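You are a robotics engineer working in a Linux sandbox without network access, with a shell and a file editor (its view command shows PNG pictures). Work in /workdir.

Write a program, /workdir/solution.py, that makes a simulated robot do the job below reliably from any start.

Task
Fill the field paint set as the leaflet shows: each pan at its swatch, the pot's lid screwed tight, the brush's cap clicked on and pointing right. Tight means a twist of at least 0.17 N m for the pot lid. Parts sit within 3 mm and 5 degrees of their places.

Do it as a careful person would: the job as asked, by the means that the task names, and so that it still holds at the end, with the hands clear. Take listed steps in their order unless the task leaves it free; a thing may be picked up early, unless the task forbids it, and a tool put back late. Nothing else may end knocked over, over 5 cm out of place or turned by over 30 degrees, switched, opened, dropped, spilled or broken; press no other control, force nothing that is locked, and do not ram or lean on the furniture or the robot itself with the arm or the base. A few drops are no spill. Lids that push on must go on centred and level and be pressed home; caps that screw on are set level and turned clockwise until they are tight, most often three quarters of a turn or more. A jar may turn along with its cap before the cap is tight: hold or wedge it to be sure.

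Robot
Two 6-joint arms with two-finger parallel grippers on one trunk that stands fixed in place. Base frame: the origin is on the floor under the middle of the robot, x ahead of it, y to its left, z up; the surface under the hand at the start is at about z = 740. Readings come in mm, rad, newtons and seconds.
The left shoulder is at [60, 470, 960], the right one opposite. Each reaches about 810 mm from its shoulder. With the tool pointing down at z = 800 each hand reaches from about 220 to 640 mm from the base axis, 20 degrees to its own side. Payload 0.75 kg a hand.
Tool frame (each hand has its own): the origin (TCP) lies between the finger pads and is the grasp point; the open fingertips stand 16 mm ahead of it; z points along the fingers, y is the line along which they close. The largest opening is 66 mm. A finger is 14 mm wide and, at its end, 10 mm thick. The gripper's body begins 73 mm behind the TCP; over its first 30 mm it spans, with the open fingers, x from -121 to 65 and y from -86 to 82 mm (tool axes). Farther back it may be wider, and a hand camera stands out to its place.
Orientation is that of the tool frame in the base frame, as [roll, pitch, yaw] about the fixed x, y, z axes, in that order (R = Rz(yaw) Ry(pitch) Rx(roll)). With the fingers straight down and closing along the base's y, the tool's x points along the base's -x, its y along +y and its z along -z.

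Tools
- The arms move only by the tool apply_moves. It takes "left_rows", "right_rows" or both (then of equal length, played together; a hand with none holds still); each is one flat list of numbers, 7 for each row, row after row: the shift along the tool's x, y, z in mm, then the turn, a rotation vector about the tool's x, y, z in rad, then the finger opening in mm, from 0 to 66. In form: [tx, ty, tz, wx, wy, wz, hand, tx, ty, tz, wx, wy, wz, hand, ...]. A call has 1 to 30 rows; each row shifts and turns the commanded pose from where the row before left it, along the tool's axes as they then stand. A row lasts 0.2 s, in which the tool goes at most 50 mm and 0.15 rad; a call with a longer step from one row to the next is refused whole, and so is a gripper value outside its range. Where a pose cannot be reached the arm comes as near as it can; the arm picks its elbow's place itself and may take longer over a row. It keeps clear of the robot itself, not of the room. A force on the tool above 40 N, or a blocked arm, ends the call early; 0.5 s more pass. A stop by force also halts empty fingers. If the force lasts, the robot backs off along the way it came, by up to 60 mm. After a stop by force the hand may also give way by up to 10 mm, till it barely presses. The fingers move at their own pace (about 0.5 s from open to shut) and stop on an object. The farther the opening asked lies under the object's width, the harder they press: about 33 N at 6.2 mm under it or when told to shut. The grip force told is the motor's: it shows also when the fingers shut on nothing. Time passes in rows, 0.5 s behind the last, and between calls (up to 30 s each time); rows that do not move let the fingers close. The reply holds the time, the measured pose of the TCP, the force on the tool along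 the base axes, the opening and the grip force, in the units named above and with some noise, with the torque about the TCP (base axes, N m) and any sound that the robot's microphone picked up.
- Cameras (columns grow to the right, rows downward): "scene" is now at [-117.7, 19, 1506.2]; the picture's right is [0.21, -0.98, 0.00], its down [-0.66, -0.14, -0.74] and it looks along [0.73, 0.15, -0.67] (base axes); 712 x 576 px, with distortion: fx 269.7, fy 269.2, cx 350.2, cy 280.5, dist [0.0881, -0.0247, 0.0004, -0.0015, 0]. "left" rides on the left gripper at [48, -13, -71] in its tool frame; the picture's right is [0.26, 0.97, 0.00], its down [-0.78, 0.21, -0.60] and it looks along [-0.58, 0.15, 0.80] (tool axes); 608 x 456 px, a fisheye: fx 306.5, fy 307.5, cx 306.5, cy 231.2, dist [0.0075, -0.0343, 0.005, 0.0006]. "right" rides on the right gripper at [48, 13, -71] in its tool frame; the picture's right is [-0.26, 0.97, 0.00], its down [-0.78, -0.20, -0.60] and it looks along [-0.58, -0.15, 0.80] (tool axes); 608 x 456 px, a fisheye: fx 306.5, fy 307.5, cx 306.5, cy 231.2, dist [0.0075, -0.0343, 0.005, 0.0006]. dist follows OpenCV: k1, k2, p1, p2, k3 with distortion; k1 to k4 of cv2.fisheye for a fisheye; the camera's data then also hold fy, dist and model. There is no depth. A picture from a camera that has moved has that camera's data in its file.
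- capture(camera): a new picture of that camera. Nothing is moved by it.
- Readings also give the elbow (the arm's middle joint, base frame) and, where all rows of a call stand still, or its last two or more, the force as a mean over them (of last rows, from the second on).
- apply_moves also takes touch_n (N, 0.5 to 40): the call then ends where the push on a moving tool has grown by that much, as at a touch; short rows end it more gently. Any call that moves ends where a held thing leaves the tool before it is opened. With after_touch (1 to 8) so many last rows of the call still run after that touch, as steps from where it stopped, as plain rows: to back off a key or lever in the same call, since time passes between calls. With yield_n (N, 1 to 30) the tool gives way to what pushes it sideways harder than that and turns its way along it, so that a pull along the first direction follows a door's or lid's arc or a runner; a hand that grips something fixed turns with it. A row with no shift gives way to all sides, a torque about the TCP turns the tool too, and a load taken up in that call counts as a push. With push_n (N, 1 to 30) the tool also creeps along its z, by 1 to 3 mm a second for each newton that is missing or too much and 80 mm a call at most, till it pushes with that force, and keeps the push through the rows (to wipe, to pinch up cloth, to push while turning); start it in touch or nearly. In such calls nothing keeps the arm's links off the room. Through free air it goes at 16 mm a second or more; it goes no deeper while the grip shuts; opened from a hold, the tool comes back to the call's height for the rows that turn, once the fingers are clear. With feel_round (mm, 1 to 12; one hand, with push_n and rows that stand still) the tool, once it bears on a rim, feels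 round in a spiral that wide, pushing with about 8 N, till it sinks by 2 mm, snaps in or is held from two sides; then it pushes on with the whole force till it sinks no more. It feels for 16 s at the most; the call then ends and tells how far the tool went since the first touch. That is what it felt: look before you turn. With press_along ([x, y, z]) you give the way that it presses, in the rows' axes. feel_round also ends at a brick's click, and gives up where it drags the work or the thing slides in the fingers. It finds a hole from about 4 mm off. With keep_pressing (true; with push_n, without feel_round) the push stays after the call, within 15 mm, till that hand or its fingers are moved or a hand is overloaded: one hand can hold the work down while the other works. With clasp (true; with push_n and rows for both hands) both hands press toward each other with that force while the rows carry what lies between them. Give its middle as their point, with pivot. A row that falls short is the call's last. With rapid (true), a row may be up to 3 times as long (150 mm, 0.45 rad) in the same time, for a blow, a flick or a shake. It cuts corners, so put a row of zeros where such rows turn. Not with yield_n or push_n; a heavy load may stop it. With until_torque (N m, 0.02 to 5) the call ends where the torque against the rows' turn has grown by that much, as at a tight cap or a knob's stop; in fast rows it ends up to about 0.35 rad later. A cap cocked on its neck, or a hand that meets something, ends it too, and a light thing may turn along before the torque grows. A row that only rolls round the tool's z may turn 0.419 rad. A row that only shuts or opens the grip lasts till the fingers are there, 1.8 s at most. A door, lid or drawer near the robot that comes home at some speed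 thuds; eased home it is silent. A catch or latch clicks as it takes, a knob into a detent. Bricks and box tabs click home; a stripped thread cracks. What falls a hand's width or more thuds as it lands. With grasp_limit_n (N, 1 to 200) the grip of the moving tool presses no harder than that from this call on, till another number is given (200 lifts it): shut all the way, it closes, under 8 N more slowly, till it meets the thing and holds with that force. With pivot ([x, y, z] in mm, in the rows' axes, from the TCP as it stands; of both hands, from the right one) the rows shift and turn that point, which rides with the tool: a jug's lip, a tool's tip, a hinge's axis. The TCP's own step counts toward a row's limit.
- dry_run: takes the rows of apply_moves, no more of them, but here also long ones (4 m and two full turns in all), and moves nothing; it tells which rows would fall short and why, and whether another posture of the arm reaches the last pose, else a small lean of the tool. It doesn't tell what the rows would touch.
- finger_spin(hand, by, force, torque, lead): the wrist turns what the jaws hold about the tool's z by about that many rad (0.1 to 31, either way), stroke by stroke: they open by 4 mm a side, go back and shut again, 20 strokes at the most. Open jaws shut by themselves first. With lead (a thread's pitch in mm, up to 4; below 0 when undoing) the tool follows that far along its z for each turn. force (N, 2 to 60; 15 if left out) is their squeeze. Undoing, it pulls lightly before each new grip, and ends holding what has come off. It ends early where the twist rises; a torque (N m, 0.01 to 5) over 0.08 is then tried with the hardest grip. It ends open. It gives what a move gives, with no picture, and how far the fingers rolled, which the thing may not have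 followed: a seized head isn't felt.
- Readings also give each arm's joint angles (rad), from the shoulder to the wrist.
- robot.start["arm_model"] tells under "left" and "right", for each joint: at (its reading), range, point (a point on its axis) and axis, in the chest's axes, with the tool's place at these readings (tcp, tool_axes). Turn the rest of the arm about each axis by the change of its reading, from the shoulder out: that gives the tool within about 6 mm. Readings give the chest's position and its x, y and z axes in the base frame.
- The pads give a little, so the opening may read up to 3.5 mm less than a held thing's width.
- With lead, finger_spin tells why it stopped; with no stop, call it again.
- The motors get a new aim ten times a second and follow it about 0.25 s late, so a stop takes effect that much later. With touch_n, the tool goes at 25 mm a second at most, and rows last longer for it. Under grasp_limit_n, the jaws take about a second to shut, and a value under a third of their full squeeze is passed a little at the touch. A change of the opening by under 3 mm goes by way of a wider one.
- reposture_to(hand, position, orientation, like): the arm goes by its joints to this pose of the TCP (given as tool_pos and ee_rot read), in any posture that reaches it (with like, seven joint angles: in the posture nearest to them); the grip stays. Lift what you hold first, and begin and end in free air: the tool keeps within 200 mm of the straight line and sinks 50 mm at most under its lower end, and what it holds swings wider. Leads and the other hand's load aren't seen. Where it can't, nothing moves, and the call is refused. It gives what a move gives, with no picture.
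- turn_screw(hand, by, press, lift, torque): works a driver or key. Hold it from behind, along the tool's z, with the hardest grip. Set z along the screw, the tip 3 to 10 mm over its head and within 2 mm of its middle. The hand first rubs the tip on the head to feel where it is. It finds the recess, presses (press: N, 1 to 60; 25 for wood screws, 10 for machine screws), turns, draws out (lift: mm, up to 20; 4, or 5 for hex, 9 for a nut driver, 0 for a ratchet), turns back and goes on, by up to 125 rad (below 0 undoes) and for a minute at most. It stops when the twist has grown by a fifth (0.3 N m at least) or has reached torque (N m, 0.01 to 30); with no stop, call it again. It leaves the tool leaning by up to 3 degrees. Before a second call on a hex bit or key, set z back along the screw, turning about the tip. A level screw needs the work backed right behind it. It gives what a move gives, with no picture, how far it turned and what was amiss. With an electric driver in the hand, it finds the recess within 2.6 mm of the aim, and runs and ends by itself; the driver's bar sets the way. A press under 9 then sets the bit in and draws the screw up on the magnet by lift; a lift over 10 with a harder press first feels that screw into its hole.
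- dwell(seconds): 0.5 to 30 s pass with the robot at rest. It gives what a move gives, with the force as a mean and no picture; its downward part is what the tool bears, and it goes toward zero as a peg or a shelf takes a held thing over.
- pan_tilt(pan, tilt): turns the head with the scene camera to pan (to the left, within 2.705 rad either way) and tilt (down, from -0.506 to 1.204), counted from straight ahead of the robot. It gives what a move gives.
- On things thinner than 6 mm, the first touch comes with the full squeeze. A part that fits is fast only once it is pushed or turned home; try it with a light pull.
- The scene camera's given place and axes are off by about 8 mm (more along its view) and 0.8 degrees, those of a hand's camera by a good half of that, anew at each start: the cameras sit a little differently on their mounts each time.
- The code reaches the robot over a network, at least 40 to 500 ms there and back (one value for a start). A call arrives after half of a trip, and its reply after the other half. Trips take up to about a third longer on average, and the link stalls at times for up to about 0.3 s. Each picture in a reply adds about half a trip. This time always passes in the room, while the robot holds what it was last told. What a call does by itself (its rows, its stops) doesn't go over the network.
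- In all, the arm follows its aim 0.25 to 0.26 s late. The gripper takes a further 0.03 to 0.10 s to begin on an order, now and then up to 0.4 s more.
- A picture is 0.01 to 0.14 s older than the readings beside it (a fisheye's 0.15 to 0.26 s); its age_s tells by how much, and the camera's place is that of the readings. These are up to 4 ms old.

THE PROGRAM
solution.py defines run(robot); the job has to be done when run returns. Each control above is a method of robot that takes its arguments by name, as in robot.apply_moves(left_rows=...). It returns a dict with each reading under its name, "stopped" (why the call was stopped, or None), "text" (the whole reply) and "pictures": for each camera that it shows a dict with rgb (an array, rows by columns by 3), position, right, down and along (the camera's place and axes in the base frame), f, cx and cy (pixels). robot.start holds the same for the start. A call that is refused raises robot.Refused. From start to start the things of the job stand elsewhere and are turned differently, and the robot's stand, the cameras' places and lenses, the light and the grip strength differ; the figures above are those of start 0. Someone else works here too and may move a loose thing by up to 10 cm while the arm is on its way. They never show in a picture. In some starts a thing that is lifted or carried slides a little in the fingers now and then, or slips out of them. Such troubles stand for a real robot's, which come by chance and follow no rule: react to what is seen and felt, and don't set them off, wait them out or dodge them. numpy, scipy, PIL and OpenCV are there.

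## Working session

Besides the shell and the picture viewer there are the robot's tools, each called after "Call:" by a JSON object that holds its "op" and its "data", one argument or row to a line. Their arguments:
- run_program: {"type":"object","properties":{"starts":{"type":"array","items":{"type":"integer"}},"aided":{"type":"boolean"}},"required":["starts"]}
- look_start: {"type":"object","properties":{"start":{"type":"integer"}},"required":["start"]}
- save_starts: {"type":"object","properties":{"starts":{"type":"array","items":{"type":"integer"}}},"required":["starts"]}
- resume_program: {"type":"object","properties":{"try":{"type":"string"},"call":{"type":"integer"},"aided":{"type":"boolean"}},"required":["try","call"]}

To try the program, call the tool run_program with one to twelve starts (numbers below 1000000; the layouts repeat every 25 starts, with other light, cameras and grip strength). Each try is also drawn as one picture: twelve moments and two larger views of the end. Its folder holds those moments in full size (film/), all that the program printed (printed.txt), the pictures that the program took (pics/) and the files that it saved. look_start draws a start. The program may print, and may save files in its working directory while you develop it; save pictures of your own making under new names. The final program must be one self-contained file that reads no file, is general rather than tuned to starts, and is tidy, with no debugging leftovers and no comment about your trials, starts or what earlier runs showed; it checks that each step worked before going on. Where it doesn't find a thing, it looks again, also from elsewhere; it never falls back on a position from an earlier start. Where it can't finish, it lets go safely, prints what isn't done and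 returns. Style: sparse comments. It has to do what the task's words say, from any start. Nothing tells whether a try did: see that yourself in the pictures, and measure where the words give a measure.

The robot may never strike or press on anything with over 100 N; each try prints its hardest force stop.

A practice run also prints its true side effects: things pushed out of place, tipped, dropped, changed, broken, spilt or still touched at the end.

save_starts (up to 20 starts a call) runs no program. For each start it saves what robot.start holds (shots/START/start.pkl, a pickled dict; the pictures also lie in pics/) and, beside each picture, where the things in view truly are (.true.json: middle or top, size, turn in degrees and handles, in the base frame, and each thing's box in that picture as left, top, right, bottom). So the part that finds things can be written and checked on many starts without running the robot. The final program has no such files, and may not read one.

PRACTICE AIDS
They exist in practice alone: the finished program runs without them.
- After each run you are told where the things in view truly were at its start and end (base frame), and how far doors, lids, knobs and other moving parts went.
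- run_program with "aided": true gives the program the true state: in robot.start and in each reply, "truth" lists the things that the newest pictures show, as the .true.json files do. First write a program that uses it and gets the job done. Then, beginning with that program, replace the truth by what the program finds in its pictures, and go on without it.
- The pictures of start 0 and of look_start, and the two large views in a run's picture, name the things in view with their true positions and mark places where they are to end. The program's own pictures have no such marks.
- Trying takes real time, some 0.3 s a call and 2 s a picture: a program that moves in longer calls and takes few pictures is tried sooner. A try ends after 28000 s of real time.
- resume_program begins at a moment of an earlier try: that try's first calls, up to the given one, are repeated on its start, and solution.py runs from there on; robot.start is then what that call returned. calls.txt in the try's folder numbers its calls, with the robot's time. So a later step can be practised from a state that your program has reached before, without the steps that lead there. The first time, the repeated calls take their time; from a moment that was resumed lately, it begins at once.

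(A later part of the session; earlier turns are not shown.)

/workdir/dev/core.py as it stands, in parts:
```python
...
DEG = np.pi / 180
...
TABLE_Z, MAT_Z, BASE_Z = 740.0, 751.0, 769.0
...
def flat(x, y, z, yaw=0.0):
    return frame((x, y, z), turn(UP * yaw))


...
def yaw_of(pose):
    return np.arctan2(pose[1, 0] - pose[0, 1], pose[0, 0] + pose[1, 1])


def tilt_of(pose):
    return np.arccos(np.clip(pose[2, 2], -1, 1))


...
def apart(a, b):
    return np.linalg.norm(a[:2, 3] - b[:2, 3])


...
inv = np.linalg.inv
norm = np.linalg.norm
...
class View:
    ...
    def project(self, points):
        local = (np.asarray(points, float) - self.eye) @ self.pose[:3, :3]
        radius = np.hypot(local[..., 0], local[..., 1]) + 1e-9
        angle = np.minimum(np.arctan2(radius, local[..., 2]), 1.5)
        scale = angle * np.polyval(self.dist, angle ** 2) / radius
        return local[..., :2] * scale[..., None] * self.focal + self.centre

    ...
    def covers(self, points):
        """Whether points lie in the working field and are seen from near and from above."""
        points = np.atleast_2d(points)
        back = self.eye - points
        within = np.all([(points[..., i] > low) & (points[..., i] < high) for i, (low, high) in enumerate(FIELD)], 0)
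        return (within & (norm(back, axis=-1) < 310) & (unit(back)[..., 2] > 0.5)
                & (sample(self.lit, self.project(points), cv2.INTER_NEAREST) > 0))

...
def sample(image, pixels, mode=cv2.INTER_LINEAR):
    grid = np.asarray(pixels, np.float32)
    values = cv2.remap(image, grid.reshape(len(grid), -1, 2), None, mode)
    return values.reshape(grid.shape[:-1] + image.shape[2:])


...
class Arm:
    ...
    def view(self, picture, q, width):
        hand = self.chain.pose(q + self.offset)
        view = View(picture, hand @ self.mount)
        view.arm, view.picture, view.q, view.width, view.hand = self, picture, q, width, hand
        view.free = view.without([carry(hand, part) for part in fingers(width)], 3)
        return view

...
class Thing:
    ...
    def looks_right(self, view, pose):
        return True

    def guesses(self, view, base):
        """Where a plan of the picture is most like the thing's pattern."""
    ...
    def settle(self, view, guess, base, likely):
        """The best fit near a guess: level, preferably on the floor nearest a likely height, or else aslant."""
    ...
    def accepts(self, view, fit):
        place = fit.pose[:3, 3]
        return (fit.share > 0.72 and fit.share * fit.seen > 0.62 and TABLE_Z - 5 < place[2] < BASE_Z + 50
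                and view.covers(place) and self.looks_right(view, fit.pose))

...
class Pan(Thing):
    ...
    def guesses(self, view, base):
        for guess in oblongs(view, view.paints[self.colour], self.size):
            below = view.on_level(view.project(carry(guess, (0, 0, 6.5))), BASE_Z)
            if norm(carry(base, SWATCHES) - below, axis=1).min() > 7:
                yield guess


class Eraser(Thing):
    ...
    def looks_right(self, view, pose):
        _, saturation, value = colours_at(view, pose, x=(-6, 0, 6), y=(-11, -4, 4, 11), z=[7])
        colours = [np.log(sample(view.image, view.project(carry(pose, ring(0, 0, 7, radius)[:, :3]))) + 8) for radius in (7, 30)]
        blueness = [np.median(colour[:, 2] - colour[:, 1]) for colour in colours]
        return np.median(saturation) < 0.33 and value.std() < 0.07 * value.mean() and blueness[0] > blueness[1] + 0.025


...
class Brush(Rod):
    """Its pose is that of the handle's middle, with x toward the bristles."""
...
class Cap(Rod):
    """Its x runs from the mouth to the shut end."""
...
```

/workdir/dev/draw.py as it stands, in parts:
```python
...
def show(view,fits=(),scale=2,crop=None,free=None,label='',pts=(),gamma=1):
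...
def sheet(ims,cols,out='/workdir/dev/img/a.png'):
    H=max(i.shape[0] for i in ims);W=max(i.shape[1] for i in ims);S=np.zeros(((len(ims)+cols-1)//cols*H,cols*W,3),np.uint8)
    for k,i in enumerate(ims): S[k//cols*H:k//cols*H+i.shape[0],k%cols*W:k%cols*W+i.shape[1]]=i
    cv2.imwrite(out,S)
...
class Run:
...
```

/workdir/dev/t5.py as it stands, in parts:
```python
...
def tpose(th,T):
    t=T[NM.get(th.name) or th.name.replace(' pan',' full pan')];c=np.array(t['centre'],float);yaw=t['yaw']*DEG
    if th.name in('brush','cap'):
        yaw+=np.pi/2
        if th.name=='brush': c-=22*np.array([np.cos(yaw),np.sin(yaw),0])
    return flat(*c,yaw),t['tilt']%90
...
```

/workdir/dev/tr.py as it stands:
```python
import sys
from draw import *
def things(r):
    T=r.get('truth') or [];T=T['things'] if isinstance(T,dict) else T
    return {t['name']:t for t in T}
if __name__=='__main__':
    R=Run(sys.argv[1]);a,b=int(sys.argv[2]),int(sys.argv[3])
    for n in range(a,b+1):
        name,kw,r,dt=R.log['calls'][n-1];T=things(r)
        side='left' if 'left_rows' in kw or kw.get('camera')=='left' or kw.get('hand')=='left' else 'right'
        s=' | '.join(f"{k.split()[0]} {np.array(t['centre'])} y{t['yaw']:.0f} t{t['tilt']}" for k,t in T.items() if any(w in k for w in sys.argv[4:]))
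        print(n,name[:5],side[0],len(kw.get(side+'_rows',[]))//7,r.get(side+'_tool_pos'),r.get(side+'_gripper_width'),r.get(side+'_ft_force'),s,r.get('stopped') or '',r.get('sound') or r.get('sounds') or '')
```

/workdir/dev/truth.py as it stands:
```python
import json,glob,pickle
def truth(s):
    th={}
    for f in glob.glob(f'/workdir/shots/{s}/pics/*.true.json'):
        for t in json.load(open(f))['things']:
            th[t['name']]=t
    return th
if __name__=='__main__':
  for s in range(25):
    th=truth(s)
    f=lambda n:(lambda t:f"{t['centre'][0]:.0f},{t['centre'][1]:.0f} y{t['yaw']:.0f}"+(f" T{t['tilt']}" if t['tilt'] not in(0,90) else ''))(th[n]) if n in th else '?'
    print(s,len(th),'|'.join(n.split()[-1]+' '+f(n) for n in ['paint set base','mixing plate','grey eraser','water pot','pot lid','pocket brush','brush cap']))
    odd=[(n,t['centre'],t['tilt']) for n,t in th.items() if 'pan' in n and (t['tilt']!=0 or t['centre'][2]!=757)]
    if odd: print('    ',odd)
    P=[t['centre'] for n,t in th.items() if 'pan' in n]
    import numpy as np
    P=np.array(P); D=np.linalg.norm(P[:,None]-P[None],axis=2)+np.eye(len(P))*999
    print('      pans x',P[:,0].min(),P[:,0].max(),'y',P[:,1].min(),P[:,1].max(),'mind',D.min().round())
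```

Call:
{"op": "run_program", "data": {
  "starts": [8,4,0,3],
  "aided": true
}}

```text
start 8: the program ran to its end; ended at 196 s after 76 calls; force stops 0; side effects: none; picture: runs/021_start8/film.png
truly, at the start (base frame, mm): paint set base middle [340.0, -60.0, 760.0], turned -90.0 degrees; yellow full pan middle [535.0, -34.0, 757.0], turned -81.0 degrees; orange full pan middle [470.0, -112.0, 757.0], turned -81.0 degrees; red full pan middle [564.0, 18.0, 757.0], turned 141.0 degrees; pink full pan middle [501.0, -156.0, 757.0], turned -65.0 degrees; purple full pan middle [456.0, -53.0, 757.0], turned -25.0 degrees; blue full pan middle [535.0, -219.0, 757.0], turned 91.0 degrees; teal full pan middle [457.0, 51.0, 757.0], turned -41.0 degrees; green full pan middle [551.0, -80.0, 757.0], turned -34.0 degrees; brown full pan middle [470.0, -8.0, 757.0], turned -86.0 degrees; mixing plate middle [434.0, 242.0, 753.0], turned -170.0 degrees; grey eraser middle [369.0, -349.0, 755.0], turned 45.0 degrees; water pot middle [282.0, -253.0, 771.0], turned -8.0 degrees; pocket brush middle [328.0, 99.0, 765.0], turned -90.0 degrees; pot lid middle [441.0, -278.0, 757.0], turned 2.0 degrees; brush cap middle [322.0, 164.0, 765.0], turned -90.0 degrees
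truly, at the end (base frame, mm): paint set base middle [340.0, -60.0, 760.0], turned -90.0 degrees; yellow full pan middle [535.0, -34.0, 757.0], turned -81.0 degrees; orange full pan middle [470.0, -112.0, 757.0], turned -81.0 degrees; red full pan middle [564.0, 18.0, 757.0], turned 141.0 degrees; pink full pan middle [501.0, -156.0, 757.0], turned -65.0 degrees; purple full pan middle [456.0, -53.0, 757.0], turned -25.0 degrees; blue full pan middle [535.0, -219.0, 757.0], turned 91.0 degrees; teal full pan middle [457.0, 51.0, 757.0], turned -41.0 degrees; green full pan middle [551.0, -80.0, 757.0], turned -34.0 degrees; brown full pan middle [470.0, -8.0, 757.0], turned -86.0 degrees; mixing plate middle [434.0, 242.0, 753.0], turned -170.0 degrees; grey eraser middle [369.0, -349.0, 755.0], turned 45.0 degrees; water pot middle [282.0, -253.0, 771.0], turned -8.0 degrees; pocket brush middle [328.0, 99.0, 765.0], turned -90.0 degrees; pot lid middle [441.0, -278.0, 757.0], turned 2.0 degrees; brush cap middle [322.0, 164.0, 765.0], turned -90.0 degrees
Traceback (most recent call last):
  File "solution.py", line 1969, in run
    f(Spy(robot))
    ~^^^^^^^^^^^^
  File "solution.py", line 2043, in run
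    job=Job(robot);job.set_up();s=job.scene
                   ~~~~~~~~~~^^
  File "solution.py", line 1465, in set_up
    self.seek(rod)
    ~~~~~~~~~^^^^^
  File "solution.py", line 2033, in seek
    _seek(self,thing)
    ~~~~~^^^^^^^^^^^^
  File "solution.py", line 1508, in seek
    raise Trouble(f'the {thing.name} was not found')
<run_path>.Trouble: the cap was not found

start 4: the program ran to its end; ended at 1009 s after 376 calls; force stops 0; side effects: none; picture: runs/021_start4/film.png
truly, at the start (base frame, mm): paint set base middle [349.0, -88.0, 760.0], turned 94.0 degrees; yellow full pan middle [573.0, -9.0, 757.0], turned -79.0 degrees; orange full pan middle [511.0, -89.0, 757.0], turned -79.0 degrees; red full pan middle [556.0, 91.0, 757.0], turned 83.0 degrees; pink full pan middle [517.0, -213.0, 757.0], turned -70.0 degrees; purple full pan middle [509.0, -37.0, 757.0], turned -102.0 degrees; blue full pan middle [533.0, -144.0, 757.0], turned -72.0 degrees; teal full pan middle [459.0, 98.0, 757.0], turned 79.0 degrees; green full pan middle [575.0, -61.0, 757.0], turned -84.0 degrees; brown full pan middle [508.0, 14.0, 757.0], turned -84.0 degrees; mixing plate middle [417.0, 259.0, 755.0], turned 145.0 degrees; grey eraser middle [575.0, 45.0, 758.0], turned -163.0 degrees; water pot middle [350.0, -279.0, 771.0], turned -38.0 degrees; pocket brush middle [362.0, 117.0, 765.0], turned -88.0 degrees; pot lid middle [451.0, -240.0, 757.0], turned -88.0 degrees; brush cap middle [354.0, 182.0, 765.0], turned -88.0 degrees
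truly, at the end (base frame, mm): paint set base middle [352.0, -84.0, 760.0], turned 93.0 degrees; yellow full pan middle [574.0, -8.0, 757.0], turned -79.0 degrees; orange full pan middle [511.0, -88.0, 757.0], turned -79.0 degrees; red full pan middle [557.0, 92.0, 757.0], turned 83.0 degrees; pink full pan middle [517.0, -212.0, 757.0], turned -70.0 degrees; purple full pan middle [510.0, -36.0, 757.0], turned -102.0 degrees; blue full pan middle [533.0, -142.0, 757.0], turned -72.0 degrees; teal full pan middle [460.0, 100.0, 757.0], turned 78.0 degrees; green full pan middle [576.0, -60.0, 757.0], turned -84.0 degrees; brown full pan middle [508.0, 16.0, 757.0], turned -84.0 degrees; mixing plate middle [419.0, 260.0, 755.0], turned 147.0 degrees; grey eraser middle [576.0, 46.0, 758.0], turned -163.0 degrees; water pot middle [377.0, -6.0, 784.0], turned -50.0 degrees; pocket brush middle [422.0, -43.0, 770.0], turned 3.0 degrees; pot lid middle [377.0, -6.0, 800.0], turned 90.0 degrees; brush cap middle [420.0, -3.0, 770.0], turned 3.0 degrees

start 0: the program ran to its end; ended at 539 s after 212 calls; force stops 1, the hardest at 40 N; side effects: none; picture: runs/021_start0/film.png
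truly, at the start (base frame, mm): paint set base middle [390.0, 81.0, 760.0], turned -94.0 degrees; yellow full pan middle [587.0, 93.0, 757.0], turned -85.0 degrees; orange full pan middle [525.0, -21.0, 757.0], turned 112.0 degrees; red full pan middle [590.0, 145.0, 757.0], turned -108.0 degrees; pink full pan middle [502.0, -98.0, 757.0], turned -4.0 degrees; purple full pan middle [531.0, 30.0, 757.0], turned -77.0 degrees; blue full pan middle [574.0, -99.0, 757.0], turned 111.0 degrees; teal full pan middle [551.0, 202.0, 757.0], turned -117.0 degrees; green full pan middle [597.0, 5.0, 757.0], turned -91.0 degrees; brown full pan middle [524.0, 123.0, 757.0], turned -90.0 degrees; mixing plate middle [375.0, 401.0, 753.0], turned 130.0 degrees; grey eraser middle [576.0, -49.0, 758.0], turned -95.0 degrees; water pot middle [373.0, -153.0, 771.0], turned 171.0 degrees; pocket brush middle [390.0, 241.0, 765.0], turned -94.0 degrees; pot lid middle [457.0, -166.0, 757.0], turned 62.0 degrees; brush cap middle [389.0, 306.0, 765.0], turned -94.0 degrees
truly, at the end (base frame, mm): paint set base middle [392.0, 85.0, 760.0], turned -94.0 degrees; yellow full pan middle [587.0, 93.0, 757.0], turned -85.0 degrees; orange full pan middle [526.0, -21.0, 757.0], turned 112.0 degrees; red full pan middle [591.0, 145.0, 757.0], turned -108.0 degrees; pink full pan middle [502.0, -98.0, 757.0], turned -4.0 degrees; purple full pan middle [531.0, 30.0, 757.0], turned -77.0 degrees; blue full pan middle [574.0, -99.0, 757.0], turned 111.0 degrees; teal full pan middle [552.0, 202.0, 757.0], turned -117.0 degrees; green full pan middle [598.0, 5.0, 757.0], turned -91.0 degrees; brown full pan middle [524.0, 123.0, 757.0], turned -90.0 degrees; mixing plate middle [375.0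, 401.0, 753.0], turned 130.0 degrees; grey eraser middle [576.0, -49.0, 758.0], turned -95.0 degrees; water pot middle [358.0, 11.0, 784.0], turned -2.0 degrees; pocket brush middle [318.0, 48.0, 770.0], turned 175.0 degrees; pot lid middle [358.0, 11.0, 800.0], turned 77.0 degrees; brush cap middle [313.0, -12.0, 770.0], turned -6.0 degrees
of the above exception, another exception occurred:

Traceback (most recent call last):
  File "solution.py", line 1969, in run
    f(Spy(robot))
    ~^^^^^^^^^^^^
  File "solution.py", line 2045, in run
    t=getattr(s,name);say('==',t.name);ok=job.place(t);say('==',t.name,ok)
                                          ~~~~~~~~~^^^
  File "solution.py", line 1900, in place
    self.recover()
    ~~~~~~~~~~~~^^
  File "solution.py", line 2038, in recover
    if n[0]>3: raise RuntimeError('too many troubles')
               ^^^^^^^^^^^^^^^^^^^^^^^^^^^^^^^^^^^^^^^
RuntimeError: too many troubles

start 3: the program ran to its end; ended at 1268 s after 491 calls; force stops 0; side effects: none; picture: runs/021_start3/film.png
truly, at the start (base frame, mm): paint set base middle [384.0, -23.0, 760.0], turned -92.0 degrees; yellow full pan middle [579.0, 32.0, 757.0], turned -21.0 degrees; orange full pan middle [508.0, -126.0, 757.0], turned 1.0 degrees; red full pan middle [577.0, 94.0, 757.0], turned 132.0 degrees; pink full pan middle [550.0, -160.0, 757.0], turned -24.0 degrees; purple full pan middle [515.0, -51.0, 757.0], turned -167.0 degrees; blue full pan middle [576.0, -109.0, 757.0], turned -106.0 degrees; teal full pan middle [495.0, 115.0, 757.0], turned 179.0 degrees; green full pan middle [578.0, -57.0, 757.0], turned -88.0 degrees; brown full pan middle [531.0, 12.0, 757.0], turned 119.0 degrees; mixing plate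 middle [484.0, 262.0, 756.0], turned 34.0 degrees; grey eraser middle [538.0, -306.0, 758.0], turned -22.0 degrees; water pot middle [317.0, -202.0, 771.0], turned -8.0 degrees; pocket brush middle [379.0, 137.0, 765.0], turned -92.0 degrees; pot lid middle [385.0, -192.0, 757.0], turned -2.0 degrees; brush cap middle [375.0, 202.0, 765.0], turned -92.0 degrees
truly, at the end (base frame, mm): paint set base middle [384.0, -23.0, 760.0], turned -92.0 degrees; yellow full pan middle [580.0, 32.0, 757.0], turned -21.0 degrees; orange full pan middle [508.0, -126.0, 757.0], turned 1.0 degrees; red full pan middle [577.0, 94.0, 757.0], turned 132.0 degrees; pink full pan middle [550.0, -160.0, 757.0], turned -24.0 degrees; purple full pan middle [515.0, -51.0, 757.0], turned -167.0 degrees; blue full pan middle [576.0, -109.0, 757.0], turned -106.0 degrees; teal full pan middle [495.0, 115.0, 757.0], turned 179.0 degrees; green full pan middle [578.0, -57.0, 757.0], turned -88.0 degrees; brown full pan middle [531.0, 12.0, 757.0], turned 119.0 degrees; mixing plate middle [484.0, 263.0, 756.0], turned 34.0 degrees; grey eraser middle [538.0, -306.0, 758.0], turned -22.0 degrees; water pot middle [353.0, -98.0, 784.0], turned -58.0 degrees; pocket brush middle [311.0, -62.0, 770.0], turned 177.0 degrees; pot lid middle [353.0, -98.0, 800.0], turned 132.0 degrees; brush cap middle [435.0, 161.0, 757.0], turned 46.0 degrees
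```

```bash
cd /workdir && sed -n '/== lid/,$p' runs/021_start0/log.txt | grep -v "^ *File\|^    \|^$" | cut -c1-260 | head -120
```

```text
 56  275s == lid
 56  277s   plan lid right 3.31 lean 0.00 skew 0.00 None
 58  284s     spot lid [ 458.82 -162.99  755.77] -5.10 0.07 0.99 1.00
 58  287s   plan lid right 1.17 lean 0.00 skew 0.00 None
 62  294s     aim [-0.05  1.44  0.92] [ 0.2  -0.04 -0.07]
 62  294s     at grip [-0.45  1.37 -0.92] 0.92 [0.6 0.8 1.4]
 63  297s     width 42.60 44.50
 65  302s     held [ 0.06 -0.12 -0.32] [ 0.08 -0.22  0.01] 0.97 0.75 65
 67  311s     held [ 0.08 -0.06 -0.19] [ 0.03 -0.18 -0.  ] 0.81 0.75 67
 67  311s     base [388.4   83.43 768.93] -93.43 0.20 0.96 261
 68  314s     aim [-1.03  0.16  0.81] [ 0.06 -0.12  0.01]
 69  317s     aim [ 0.24 -0.59  0.86] [0.06 0.08 0.39]
 70  321s     cover [0.53 0.15 0.2 ] [-2.2 -2.7  3.2] pot [357.0, 6.0, 784.0] y164 t0 | lid [357.0, 6.0, 805.0] y62 t0
 74  328s     base [388.13  83.27 769.04] -93.44 0.22 0.99 420
 74  328s   sits lid [0.48 0.42 4.59] [ 0.8   0.15 -0.11] 0.84 1.00 74
 77  341s     base [387.24  84.14 768.63] -93.67 0.45 0.95 344
 77  341s   sits lid [ 0.07 -0.74  4.73] [-0.52  1.15  0.37] 0.96 1.00 77
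 77  341s    height 4.73
 79  344s     aim [1.31 0.77 0.48] [ 0.04 -0.08 -0.06]
 80  345s     aim [-0.08  0.75 -0.05] [-0.09  0.19  0.04]
 83  373s     twist 0.10 turned -5.59 dz -2.38 [-3.1  5.4  9.7] [0.15 0.05 0.07] pot [357.0, 6.0, 784.0] y154 t0 | lid [357.0, 6.0, 802.0] y101 t0 []
 90  394s     base [387.69  83.5  768.82] -93.46 0.45 0.95 351
 90  395s   sits lid [-0.06 -0.22  2.05] [-0.16  0.44 -0.38] 0.96 1.00 90
 90  395s    height 2.05
 92  398s     aim [-0.27 -0.24 -0.99] [ 0.08  0.23 -0.13]
 95  423s STOPPED apply_moves stopped in row 22 (left hand): the torque grew by the amount asked; the commanded pose is now the measured one
 95  423s     twist 0.10 turned -3.89 dz -1.29 [-0.2  0.3  4. ] [-0.03  0.07 -0.05] pot [359.0, 4.0, 784.0] y141 t0 | lid [359.0, 4.0, 800.0] y-121 t1 ['stopped in row 22 (left hand): the torque grew by the amount asked; the commanded pose is now the measured 
101  440s     base [388.54  82.18 768.6 ] -93.11 0.51 0.95 342
101  440s   sits lid [0.08 0.16 0.33] [-0.09  0.65 -0.02] 0.96 1.00 101
101  440s    height 0.33
101  440s == lid True
101  440s == pot
101  442s   plan pot left 2.64 lean 0.00 skew 0.00 None
103  448s     base [389.    81.8  768.91] -93.06 0.21 0.98 522
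103  448s     spot pot [358.47   7.44 784.18] 23.96 0.16 0.95 1.00
103  450s   plan pot left 0.46 lean 0.00 skew 0.00 None
105  454s     at grip [-0.54 -0.52 -0.43] 0.43 [ 0.1 -1.5  0.9]
106  456s     width 42.70 44.50
108  462s     held [ 0.21  0.1  -2.18] [ 0.37  1.42 -0.39] 0.88 0.81 108
108  462s   meeting [410.  80. 860.] 11.95
111  482s     side [-1.32 -1.23  2.64] [-1.72 -3.3   2.47] 0.52 1.00 111
114  491s     holder [-0.54 -1.66  0.68] 39.10 [-2.64 -2.97  0.8 ] pot [417.0, 78.0, 863.0] y-58 t45 | lid [416.0, 90.0, 875.0] y24 t45
115  493s STOPPED apply_moves stopped in row 3 (left hand): the torque grew by the amount asked; the commanded pose is now the measured one
115  493s     twist 0.10 turned -0.16 dz 1.83 [ 1.8 -0.7 -0.4] [-0.03 -0.19 -0.19] pot [417.0, 78.0, 863.0] y-58 t45 | lid [417.0, 90.0, 875.0] y16 t45 ['stopped in row 3 (left hand): the torque grew by the amount asked; the commanded pose is now the measured 
116  496s STOPPED apply_moves stopped in row 4 (left hand): the torque grew by the amount asked; the commanded pose is now the measured one
116  496s     twist 0.17 turned -0.10 dz -0.24 [-1.3  1.2  0. ] [-0.01 -0.22 -0.18] pot [417.0, 79.0, 863.0] y-57 t45 | lid [416.0, 90.0, 875.0] y12 t45 ['stopped in row 4 (left hand): the torque grew by the amount asked; the commanded pose is now the measured
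117  498s STOPPED apply_moves stopped in row 4 (left hand): the torque grew by the amount asked; the commanded pose is now the measured one
117  498s     twist 0.24 turned -0.12 dz 0.52 [ 1.3 -0.6 -0.3] [ 0.   -0.12 -0.26] pot [417.0, 78.0, 864.0] y-61 t45 | lid [417.0, 90.0, 875.0] y7 t45 ['stopped in row 4 (left hand): the torque grew by the amount asked; the commanded pose is now the measured o
118  500s STOPPED apply_moves stopped in row 3 (left hand): the torque grew by the amount asked; the commanded pose is now the measured one
118  500s     twist 0.35 turned -0.05 dz -0.03 [-0.1  0.2 -0.2] [-0.05 -0.28 -0.12] pot [417.0, 78.0, 864.0] y-67 t45 | lid [416.0, 90.0, 875.0] y5 t45 ['stopped in row 3 (left hand): the torque grew by the amount asked; the commanded pose is now the measured 
124  531s     held [ 0.16 -0.    0.13] [-0.04  0.26 -0.  ] 0.86 0.81 124
124  531s     base [388.27  80.78 769.01] -93.05 0.39 0.99 254
126  536s     held [ 0.01  0.01 -0.01] [-0.03  0.18  0.01] 0.91 0.81 126
126  536s     base [388.27  81.11 769.13] -93.13 0.39 0.98 237
127  540s     aim [ 0.11 -0.1   4.03] [-0.19 -0.18  0.08]
128  542s     aim [0.18 0.29 2.52] [-0.23 -0.13  0.07]
129  545s     dip [0.24 2.79 0.66] [-1.2  2.4  1.2] 32.97
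130  549s     dip [-1.35  1.47  1.27] [-1.1  3.4  1.7] 32.35
134  556s     base [388.17  81.17 769.38] -93.12 0.34 0.95 252
134  556s   sits pot [ 0.34 -0.24 -0.18] [-0.43 -0.53 -0.87] 0.97 1.00 134
134  556s == pot True
134  556s == brush
134  557s   plan brush left 3.65 lean 0.00 skew 0.00 None
136  564s     spot brush [364.79 245.23 764.08] -3.63 0.02 0.97 1.00
136  564s   plan brush left 0.99 lean 0.00 skew 0.00 None
138  568s     at grip [0.03 0.22 0.17] -0.17 [ 1.2 -0.2  0.9]
139  570s     width 10.60 12.00
141  575s     held [-0.56 -0.12 -0.98] [-0.04  1.81 -0.44] 0.90 0.53 141
143  585s     held [ 0.09 -0.1   0.09] [0.   0.12 0.08] 0.77 0.51 143
143  585s     base [388.68  81.56 769.39] -92.94 0.24 0.99 292
144  588s     aim [ 0.44 -1.43  0.52] [-0.3  -0.06 -0.1 ]
145  589s     aim [-0.59  0.97 -0.52] [ 0.09 -0.2   0.02]
146  591s     lay [ 19.7  -69.96   5.6 ] [-0.04 -0.07  0.01]
150  598s     base [388.53  81.61 770.07] -92.99 0.33 0.94 317
150  598s   sits brush [ 2.26 -0.74  0.45] [ 0.02  1.51 -0.04] 0.84 1.00 150
150  598s == brush True
150  598s == cap
152  605s     spot cap [383.92 308.95 764.56] 176.25 0.11 0.95 1.00
152  605s mouth 0.62700754
152  610s   plan cap left 16.00 lean 8.00 skew 0.00 [344.59 -64.71]
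154  619s     spot cap [385.99 308.99 764.54] -3.84 0.02 0.92 1.00
154  624s   plan cap left 13.98 lean 8.00 skew 0.00 [344.59 -64.71]
156  630s     at grip [-1.09 -0.29 -0.28] 0.13 [ 0.1 -0.8  1.1]
157  632s     width 10.80 12.00
159  638s     held [ 0.08 -0.14  0.04] [ 0.03  0.   -0.21] 0.95 0.65 159
159  638s   set down cap [344.59 -64.71 757.  ] 180.00
167  667s     spot cap [344.59 -64.71 757.  ] 180.00 0.00 0.00 1.00
169  675s     spot cap [345.47 -79.45 759.26] -179.79 0.19 0.85 1.00
169  675s mouth 0.7884386
169  675s   plan cap right 3.80 lean 8.00 skew 0.00 None
172  687s     spot cap [347.38 -79.68 758.14] -179.73 0.12 0.95 1.00
172  688s   plan cap right 1.51 lean 8.00 skew 0.00 None
174  691s     at grip [-0.99 -0.43 -0.35] 0.48 [-0.2  0.   1.8]
175  694s     width 10.30 12.00
177  700s     held [0.13 0.2  0.12] [-0.01  0.19 -0.09] 0.93 0.47 177
179  710s     held [0.06 0.18 0.09] [-0.04  0.19 -0.27] 0.89 0.48 179
179  710s     base [390.07  86.87 769.38] -94.00 0.12 0.89 85
180  713s     aim [ 0.4  -1.34 -0.63] [-0.11  0.01 -0.14]
181  715s     aim [-0.1   0.43  1.58] [ 0.09 -0.13  0.12]
182  719s     entry [ 0.08 -0.14  1.27] [-1.  -1.1  4.5] base [392.0, 84.0, 760.0] y-94 t0 | brush [318.0, 47.0, 770.0] y175 t90 | cap [311.0, -42.0, 770.0] y-5 t90
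183  728s     slid [1.73 0.66 1.15] [-3.3 -5.9  3. ] base [392.0, 84.0, 760.0] y-94 t0 | brush [318.0, 47.0, 770.0] y175 t90 | cap [314.0, -14.0, 770.0] y-5 t90
187  735s     base [390.05  86.91 769.43] -93.83 0.18 0.89 302
187  736s   sits cap [25.   -0.03  0.55] [-0.12  0.79  0.37] 0.74 1.00 187
191  753s     hold [-97.6  -68.52  -0.71] [-4.06  5.4  19.52] base [392.0, 84.0, 760.0] y-94 t0
193  775s     base [390.57  86.86 769.09] -93.83 0.15 0.84 256
193  775s   sits cap [22.63  0.63 -1.75] [-0.16  2.05 -0.36] 0.67 1.00 193
193  775s   TROUBLE the cap was not seen in the groove
194  781s STOPPED apply_moves stopped in row 1 (left hand): the force on the tool passed its limit at 40 N (the readings are from after the stop); the commanded pose is now the measured one
200  794s     spot cap [312.59 -11.4  770.93] -94.91 0.26 0.68 1.00
200  795s mouth 1.0268538
200  795s   plan cap right 54.64 lean 16.00 skew 0.00 None
202  801s     base [389.99  87.64 769.62] -93.89 0.15 0.85 268
202  801s     spot cap [311.54 -10.9  771.04] -93.35 0.42 0.72 1.00
202  802s   TROUBLE no way was found to bring the cap to its place
206  811s     spot cap [312.53  -9.83 770.91] 85.06 0.39 0.70 1.00
206  811s mouth 1.026673
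206  812s   TROUBLE no way was found to bring the cap to its place
210  819s     spot cap [312.98 -12.34 772.36] -94.70 0.41 0.78 1.00
210  819s mouth 1.0727848
210  819s   plan cap right 3.12 lean 8.00 skew 0.00 None
```

```bash
cd /workdir && for s in 4 3; do echo "#### $s"; grep "twist\|cover\|side \|holder\|height\|TROUBLE\|==" runs/021_start$s/log.txt | grep -v STOPPED | sed "s/\['stopped.*//" | cut -c1-200; done; cut -c1-160 runs/021_start8/log.txt | head -8
```

```text
#### 4
 40  199s == pot
 50  265s   TROUBLE the pot slipped from the hand
 70  344s == pot True
 70  344s == lid
 81  385s     cover [ 0.7  -0.1   0.56] [-1.7 -3.3  2.6] pot [371.0, -10.0, 784.0] y-43 t0 | lid [371.0, -10.0, 805.0] y-86 t0
 87  401s    height 4.56
 95  433s     twist 0.10 turned 5.59 dz -2.30 [-1.8 -4.8 17.7] [-0.19  0.33  0.03] pot [372.0, -9.0, 784.0] y-53 t2 | lid [371.0, -9.0, 803.0] y-47 t2 []
102  456s    height 2.55
110  488s     twist 0.10 turned 3.88 dz -1.47 [-0.4 -0.2  6.4] [-0.2   0.16 -0.08] pot [373.0, -8.0, 784.0] y-66 t1 | lid [373.0, -8.0, 801.0] y90 t1 
116  507s    height 0.58
116  507s == lid True
116  507s == pot
129  556s     side [-0.05 -0.05  1.87] [1.55 0.63 2.38] 0.52 1.00 129
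132  567s     holder [1.46 0.33 0.82] 39.80 [-3.9   5.46  1.01] pot [404.0, -77.0, 861.0] y-23 t44 | lid [405.0, -89.0, 873.0] y135 t44
133  570s     twist 0.10 turned 0.14 dz 1.49 [1.3 0.  0. ] [-0.1   0.19 -0.09] pot [405.0, -77.0, 862.0] y-23 t44 | lid [405.0, -89.0, 874.0] y126 t44 
134  573s     twist 0.17 turned 0.20 dz -0.61 [ 1.   0.5 -0.6] [-0.12  0.27 -0.13] pot [405.0, -78.0, 861.0] y-27 t44 | lid [405.0, -89.0, 873.0] y112 t44 
135  576s     twist 0.24 turned 0.16 dz -0.93 [-1.1 -0.6  0. ] [-0.08  0.26 -0.17] pot [404.0, -79.0, 861.0] y-30 t44 | lid [405.0, -90.0, 872.0] y100 t44 
136  579s     twist 0.35 turned 0.05 dz -0.05 [-0.7 -0.6 -0.4] [-0.09  0.22 -0.17] pot [404.0, -79.0, 860.0] y-35 t44 | lid [405.0, -90.0, 872.0] y97 t44 
150  633s == pot True
150  633s == brush
187  742s == brush True
187  742s == cap
215  835s   TROUBLE the fingers did not close on the cap
375 1520s   TROUBLE no way was found to bring the cap to its place
375 1520s == cap False
#### 3
 40  191s == pot
 60  297s == pot True
 60  297s == lid
 72  336s     cover [-0.96  1.37  4.76] [1.  0.5 9.7] pot [353.0, -98.0, 784.0] y-14 t1 | lid [354.0, -97.0, 809.0] y-7 t2
 73  340s     cover [0.77 0.24 2.26] [1.1 0.7 2.4] pot [352.0, -98.0, 784.0] y-17 t1 | lid [352.0, -99.0, 807.0] y-7 t6
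 79  356s    height 4.73
 84  379s     twist 0.10 turned 5.60 dz -2.79 [-2.7 -2.9 11.6] [-0.12  0.13  0.01] pot [353.0, -97.0, 784.0] y-24 t0 | lid [353.0, -97.0, 802.0] y33 t0 []
 91  399s    height 2.01
 96  426s     twist 0.10 turned 3.79 dz -1.40 [-1.  -2.   4.3] [ 0.   -0.11 -0.03] pot [353.0, -97.0, 784.0] y-35 t0 | lid [353.0, -97.0, 800.0] y175 t0 
102  444s    height 0.39
102  444s == lid True
102  444s == pot
115  485s     side [ 1.96 -0.86  2.9 ] [4.69 0.83 2.22] 0.52 1.00 115
118  495s     holder [0.02 0.58 1.5 ] 39.40 [-2.47  3.03  0.29] pot [414.0, -82.0, 857.0] y-12 t44 | lid [414.0, -94.0, 869.0] y-171 t44
119  498s     twist 0.10 turned 0.24 dz -3.62 [ 1.6  1.4 -0.2] [-0.01  0.08 -0.04] pot [413.0, -83.0, 856.0] y-12 t44 | lid [413.0, -94.0, 868.0] y179 t44 
120  501s     twist 0.17 turned 0.08 dz -0.02 [1.2 2.  0.4] [-0.03  0.07 -0.06] pot [413.0, -83.0, 856.0] y-12 t44 | lid [413.0, -94.0, 868.0] y176 t44 
121  505s     twist 0.24 turned 0.47 dz -0.91 [ 1.5  1.2 -0.3] [-0.02  0.05 -0.02] pot [411.0, -83.0, 856.0] y-34 t44 | lid [412.0, -94.0, 868.0] y155 t44 
122  507s     twist 0.35 turned 0.04 dz -0.09 [-1.3 -1.  -1.6] [ 0.15  0.05 -0.22] pot [412.0, -84.0, 856.0] y-37 t44 | lid [412.0, -95.0, 868.0] y153 t44 
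134  553s == pot True
134  553s == brush
150  596s == brush True
150  596s == cap
490 1957s == cap False
  3   10s     base [336.   -66.58 765.56] -91.15 0.94 0.98 457
 13   46s residual 2.02
 13   46s calib 5 [-0.   -0.63  1.71 -0.11 -0.69  0.82]
 32  112s residual 2.00
 32  112s calib 5 [-0.06  0.22 -0.78  1.34  0.01  1.4 ]
 40  180s seen ['eraser', 'brush', 'cap'] missing
 40  180s   seek brush
 43  202s     base [341.6  -56.69 767.96] -89.73 0.06 0.99 466
```

```bash
cd /workdir && sed -n '/== cap/,$p' runs/021_start4/log.txt | grep -v "     base \|  aim" | cut -c1-200 | head -60; echo; sed -n '/== cap/,$p' runs/021_start3/log.txt | grep -v "     base \|  aim" | cut -c1-200 | head -30; grep -c . runs/021_start3/log.txt; grep -A4 -B6 "slipped" runs/021_start4/log.txt | cut -c1-150
```

```text
187  742s == cap
190  753s     spot cap [362.65 177.62 766.59] 1.33 0.43 0.90 1.00
190  753s mouth 0.42897958
190  756s   plan cap left 12.07 lean 0.00 skew 0.00 [409.74  79.78]
192  763s     spot cap [363.23 177.66 765.91] 0.91 0.16 0.92 1.00
192  766s   plan cap left 10.11 lean 0.00 skew 0.00 [409.74  79.78]
196  774s     at grip [-1.06 -0.26 -0.94] 0.94 [-2.3  2.2  1.5]
197  776s     width 10.60 12.00
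199  782s     held [-0.12 -0.13 -0.03] [ 0.   -0.05 -0.29] 0.91 0.64 199
199  782s   set down cap [409.74  79.78 757.  ] -135.00
206  803s     spot cap [407.8   81.26 758.37] -135.05 0.08 1.00 1.00
209  815s     spot cap [410.21  80.56 757.54] -135.15 0.32 0.99 1.00
209  815s mouth 0.6408653
209  816s   plan cap left 4.91 lean 8.00 skew 0.00 None
212  829s     spot cap [409.22  83.57 761.66] 45.20 4.04 0.99 1.00
212  829s   plan cap left 2.08 lean 8.00 skew 0.00 None
214  833s     at grip [ 0.34  1.45 -1.07] 1.04 [ 0.9 -1.6  1.6]
215  835s     width 6.30 12.00
215  835s   TROUBLE the fingers did not close on the cap
220  851s     spot cap [408.13  82.02 759.12] 44.15 0.32 1.00 1.00
220  851s mouth 0.74557513
220  852s   plan cap left 4.35 lean 8.00 skew 0.00 None
223  862s     spot cap [407.32  81.86 758.21] -135.51 0.29 1.00 1.00
223  862s   plan cap left 2.13 lean 8.00 skew 0.00 None
225  866s     at grip [-0.22 -0.5  -0.4 ] 0.43 [-0.1  0.3  1.9]
226  868s     width 11.20 12.00
228  874s     held [ 0.21 -0.12  0.12] [ 0.01 -0.09  0.06] 1.00 0.42 228
230  885s     held [-0.22 -0.02 -0.1 ] [-0.    0.04 -0.03] 0.87 0.39 230
232  894s     held [0.24 0.02 0.11] [-0.04 -0.16 -0.25] 1.00 0.42 232
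234  902s     held [-0.24 -0.09 -0.09] [0.02 0.09 0.14] 0.93 0.39 234
236  911s     held [0.23 0.04 0.1 ] [-0.03 -0.15 -0.2 ] 1.00 0.42 236
238  920s     held [-0.24 -0.08 -0.09] [0.03 0.1  0.16] 0.93 0.39 238
240  928s     held [0.23 0.05 0.11] [-0.02 -0.12 -0.15] 0.98 0.42 240
242  936s     held [-0.24  0.02 -0.12] [0.01 0.06 0.08] 1.00 0.39 242
244  945s     held [ 0.3  -0.17  0.2 ] [ 0.04 -0.05  0.24] 0.84 0.43 244
246  953s     held [-0.14 -0.12 -0.03] [0.05 0.18 0.37] 0.94 0.43 246
246  957s   set down cap [313.74  55.78 757.  ] 135.00
253  980s     spot cap [313.91  56.05 757.64] 135.45 0.16 1.00 1.00
256  991s     spot cap [316.28  56.18 756.81] 135.70 0.16 1.00 1.00
256  991s mouth 0.31337488
256  991s   plan cap left 4.46 lean 8.00 skew 0.00 None
259 1002s     spot cap [314.12  56.14 758.14] 135.43 0.18 1.00 1.00
259 1003s   plan cap left 1.65 lean 8.00 skew 0.00 None
261 1007s     at grip [ 0.1  -0.15 -0.99] 0.96 [ 1.  -1.   0.6]
262 1010s     width 10.70 12.00
264 1016s     held [ 0.15 -0.17  0.11] [ 0.02 -0.01  0.12] 0.93 0.37 264
266 1028s     held [-0.23 -0.09 -0.09] [0.01 0.09 0.06] 1.00 0.37 266
268 1037s     held [0.22 0.07 0.09] [-0.03 -0.16 -0.23] 0.98 0.37 268
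270 1047s     held [-0.22 -0.05 -0.1 ] [ 0.    0.07 -0.  ] 1.00 0.37 270
272 1057s     held [0.22 0.01 0.11] [-0.02 -0.12 -0.14] 0.98 0.37 272
274 1066s     held [-0.23 -0.08 -0.09] [0.03 0.14 0.19] 1.00 0.37 274
276 1074s     held [0.22 0.06 0.1 ] [-0.03 -0.14 -0.18] 1.00 0.37 276
278 1084s     held [-0.23 -0.05 -0.09] [0.03 0.14 0.19] 1.00 0.37 278
280 1093s     held [0.23 0.06 0.1 ] [-0.03 -0.14 -0.19] 1.00 0.37 280
282 1102s     held [-0.23 -0.06 -0.09] [0.03 0.13 0.19] 1.00 0.37 282
284 1111s     held [0.22 0.07 0.1 ] [-0.03 -0.14 -0.2 ] 0.95 0.37 284
284 1116s   set down cap [313.74  55.78 757.  ] 135.00
291 1140s     spot cap [312.45  54.85 757.68] 135.12 0.19 0.97 1.00
294 1152s     spot cap [315.02  54.87 756.74] 135.27 0.22 0.91 1.00
294 1152s mouth 0.33157223

150  596s == cap
152  603s     spot cap [373.45 201.4  765.56] 177.01 0.08 0.93 1.00
152  603s mouth 0.62853944
152  608s   plan cap left 21.52 lean 0.00 skew 0.00 [434.92 160.54]
154  617s     spot cap [375.63 201.4  765.27] -2.88 0.21 0.95 1.00
154  620s   plan cap left 19.56 lean 0.00 skew 0.00 [434.92 160.54]
156  626s     at grip [ 0.94  0.07 -0.4 ] 0.40 [-1.9  1.8  1.7]
157  629s     width 10.90 12.00
159  634s     held [-0.08 -0.11  0.02] [-0.    0.05  0.1 ] 0.93 0.69 159
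159  634s   set down cap [434.92 160.54 757.  ] 45.00
166  653s     spot cap [434.34 162.   757.66] 44.72 0.19 1.00 1.00
168  658s     spot cap [433.44 161.47 757.61] 44.73 0.47 1.00 1.00
168  658s mouth 0.45395643
168  660s   plan cap left 14.03 lean 16.00 skew 0.00 None
170  668s     spot cap [433.55 161.28 756.88] 44.99 0.01 0.91 1.00
170  670s   plan cap left 11.75 lean 16.00 skew 0.00 None
172  675s     at grip [ 0.4  -0.22 -0.84] 0.92 [-1.7  0.2  1.6]
173  677s     width 11.00 12.00
175  684s     held [ 0.16 -0.08  0.09] [-0.09  0.08  0.3 ] 0.86 0.58 175
178  700s     held [-0.08 -0.22 -0.06] [-0.03 -0.04  0.11] 0.73 0.58 178
181  713s     held [ 0.01  0.19 -0.09] [ 0.01 -0.09 -0.03] 0.77 0.58 181
184  727s     held [-0.13 -0.14 -0.03] [-0.05  0.06  0.17] 0.82 0.58 184
187  740s     held [-0.04  0.21 -0.02] [ 0.02  0.03 -0.08] 0.82 0.58 187
190  754s     held [-0.12 -0.16  0.04] [-0.04  0.12  0.13] 0.77 0.58 190
193  768s     held [-0.07  0.18 -0.08] [ 0.04 -0.06 -0.15] 0.85 0.58 193
196  782s     held [-0.23 -0.21 -0.12] [-0.02 -0.05  0.09] 0.76 0.56 196
199  795s     held [-0.06  0.15  0.01] [ 0.03  0.1  -0.12] 0.79 0.56 199
202  809s     held [-0.13 -0.13  0.05] [-0.04  0.15  0.14] 0.81 0.56 202
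205  822s     held [-0.02  0.16 -0.06] [ 0.04 -0.05 -0.15] 0.79 0.56 205
205  826s   set down cap [434.92 160.54 757.  ] 135.00
289
 42  240s   plan pot right 0.26 lean 0.00 skew 0.00 None
 44  248s     at grip [-0.58  0.25  0.08] -0.08 [0.2 0.8 1.8]
 45  249s     width 38.00 42.00
 47  255s     held [0.15 0.11 0.04] [0.35 0.05 0.01] 0.92 0.73 47
 49  262s     held [ 0.08  0.03 -0.  ] [0.08 0.11 0.01] 0.96 0.73 49
 49  262s     base [356.19 -91.96 768.88] 92.68 0.23 0.90 203
 50  265s   TROUBLE the pot slipped from the hand
 52  269s   seek pot
 54  274s     base [356.03 -91.67 768.78] 92.66 0.17 0.87 479
 54  283s   plan pot right 2.24 lean 0.00 skew 0.00 None
 56  294s     base [356.17 -91.76 769.06] 92.67 0.26 0.82 223
```

```bash
cd /workdir/dev && export OMP_NUM_THREADS=1 OPENBLAS_NUM_THREADS=1 && cat > t17.py <<'EOF'
from t5 import *
from tr import things
R=Run(sys.argv[1]);T=things(R.log['start']);ims=[]
B=flat(*T['paint set base']['centre'][:2],BASE_Z,T['paint set base']['yaw']*DEG)
from truth import truth
T=truth(int(sys.argv[1].split('start')[1])%25)
for n in sorted(R.views):
  if n>int(sys.argv[2]): break
  v=R.view(n,True)
  for th in (Brush(),Cap()):
        P,_=tpose(th,T)
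        d=norm(v.eye-P[:3,3]);vis=(sample(v.lit,v.project(P[None,:3,3]),cv2.INTER_NEAREST)>0).all() and d<330
        if not vis: continue
        G=list(th.guesses(v,B));G=[g for g in G if apart(g,P)<30]
        fits=[th.settle(v,g,B,th.floors[0]) for g in G]
        f=max(fits,key=lambda f:f.quality,default=None)
        ok=f is not None and th.accepts(v,f)
        print(n,th.name,'d%.0f'%d,bool(v.covers(P[:3,3])[0]),[(inv(P)@g)[:2,3].round() for g in G[:1]],f and ('share %.2f seen %.2f q %.2f'%(f.share,f.seen,f.quality),(inv(P)@f.pose)[:3,3].round(1),round(yaw_of(inv(P)@f.pose)/DEG),round(tilt_of(f.pose)/DEG),bool(th.looks_right(v,f.pose))),ok)
        if not ok and th.name=='cap': ims.append(show(v,[f],scale=.7,label=f'{n} {d:.0f}',pts=[P[:3,3]]))
sheet(ims[:9],3)
EOF
timeout 300 python3 t17.py 021_start8 80
```

```text
3 brush d217 True [array([2., 3.])] ('share 1.00 seen 0.60 q 0.96', array([-0.1,  3.4, -0.3]), -180, 0, True) False
7 brush d239 True [array([4., 7.])] ('share 1.00 seen 0.82 q 0.92', array([ 2.9,  4.5, -1.3]), 180, 0, True) True
7 cap d285 True [array([ 8., 13.])] ('share 0.98 seen 1.00 q 0.88', array([2. , 3.7, 0.5]), -1, 0, True) True
13 brush d199 True [] None False
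15 brush d215 True [] None False
21 brush d285 True [] None False
21 cap d250 True [array([-4.,  7.])] ('share 0.66 seen 0.60 q 0.62', array([-2.3, 12.3, -0.1]), -180, 0, True) False
26 brush d242 True [array([2., 7.])] ('share 0.98 seen 0.85 q 0.90', array([ 2. ,  3.7, -1.5]), -180, 0, True) True
30 brush d294 False [] None False
32 brush d295 True [] None False
34 brush d289 True [] None False
43 brush d215 True [array([2., 3.])] ('share 1.00 seen 0.53 q 0.97', array([-0.1,  3.3, -0.2]), -180, 0, True) False
45 brush d214 True [array([2., 4.])] ('share 1.00 seen 0.53 q 0.97', array([ 0.1,  3.4, -0.4]), -180, 0, True) False
51 brush d283 True [] None False
51 cap d248 True [array([-4.,  7.])] ('share 0.62 seen 0.59 q 0.61', array([-2.3, 12.1, -0. ]), -180, 0, False) False
53 cap d319 False [] None False
55 brush d253 True [array([1., 2.])] ('share 0.91 seen 1.00 q 0.79', array([ 0. ,  2. , -3.3]), 0, 1, True) True
55 cap d245 True [array([0., 5.])] ('share 0.68 seen 1.00 q 0.59', array([-2.2,  3.1, -0.8]), 179, 0, True) False
62 brush d288 True [] None False
```

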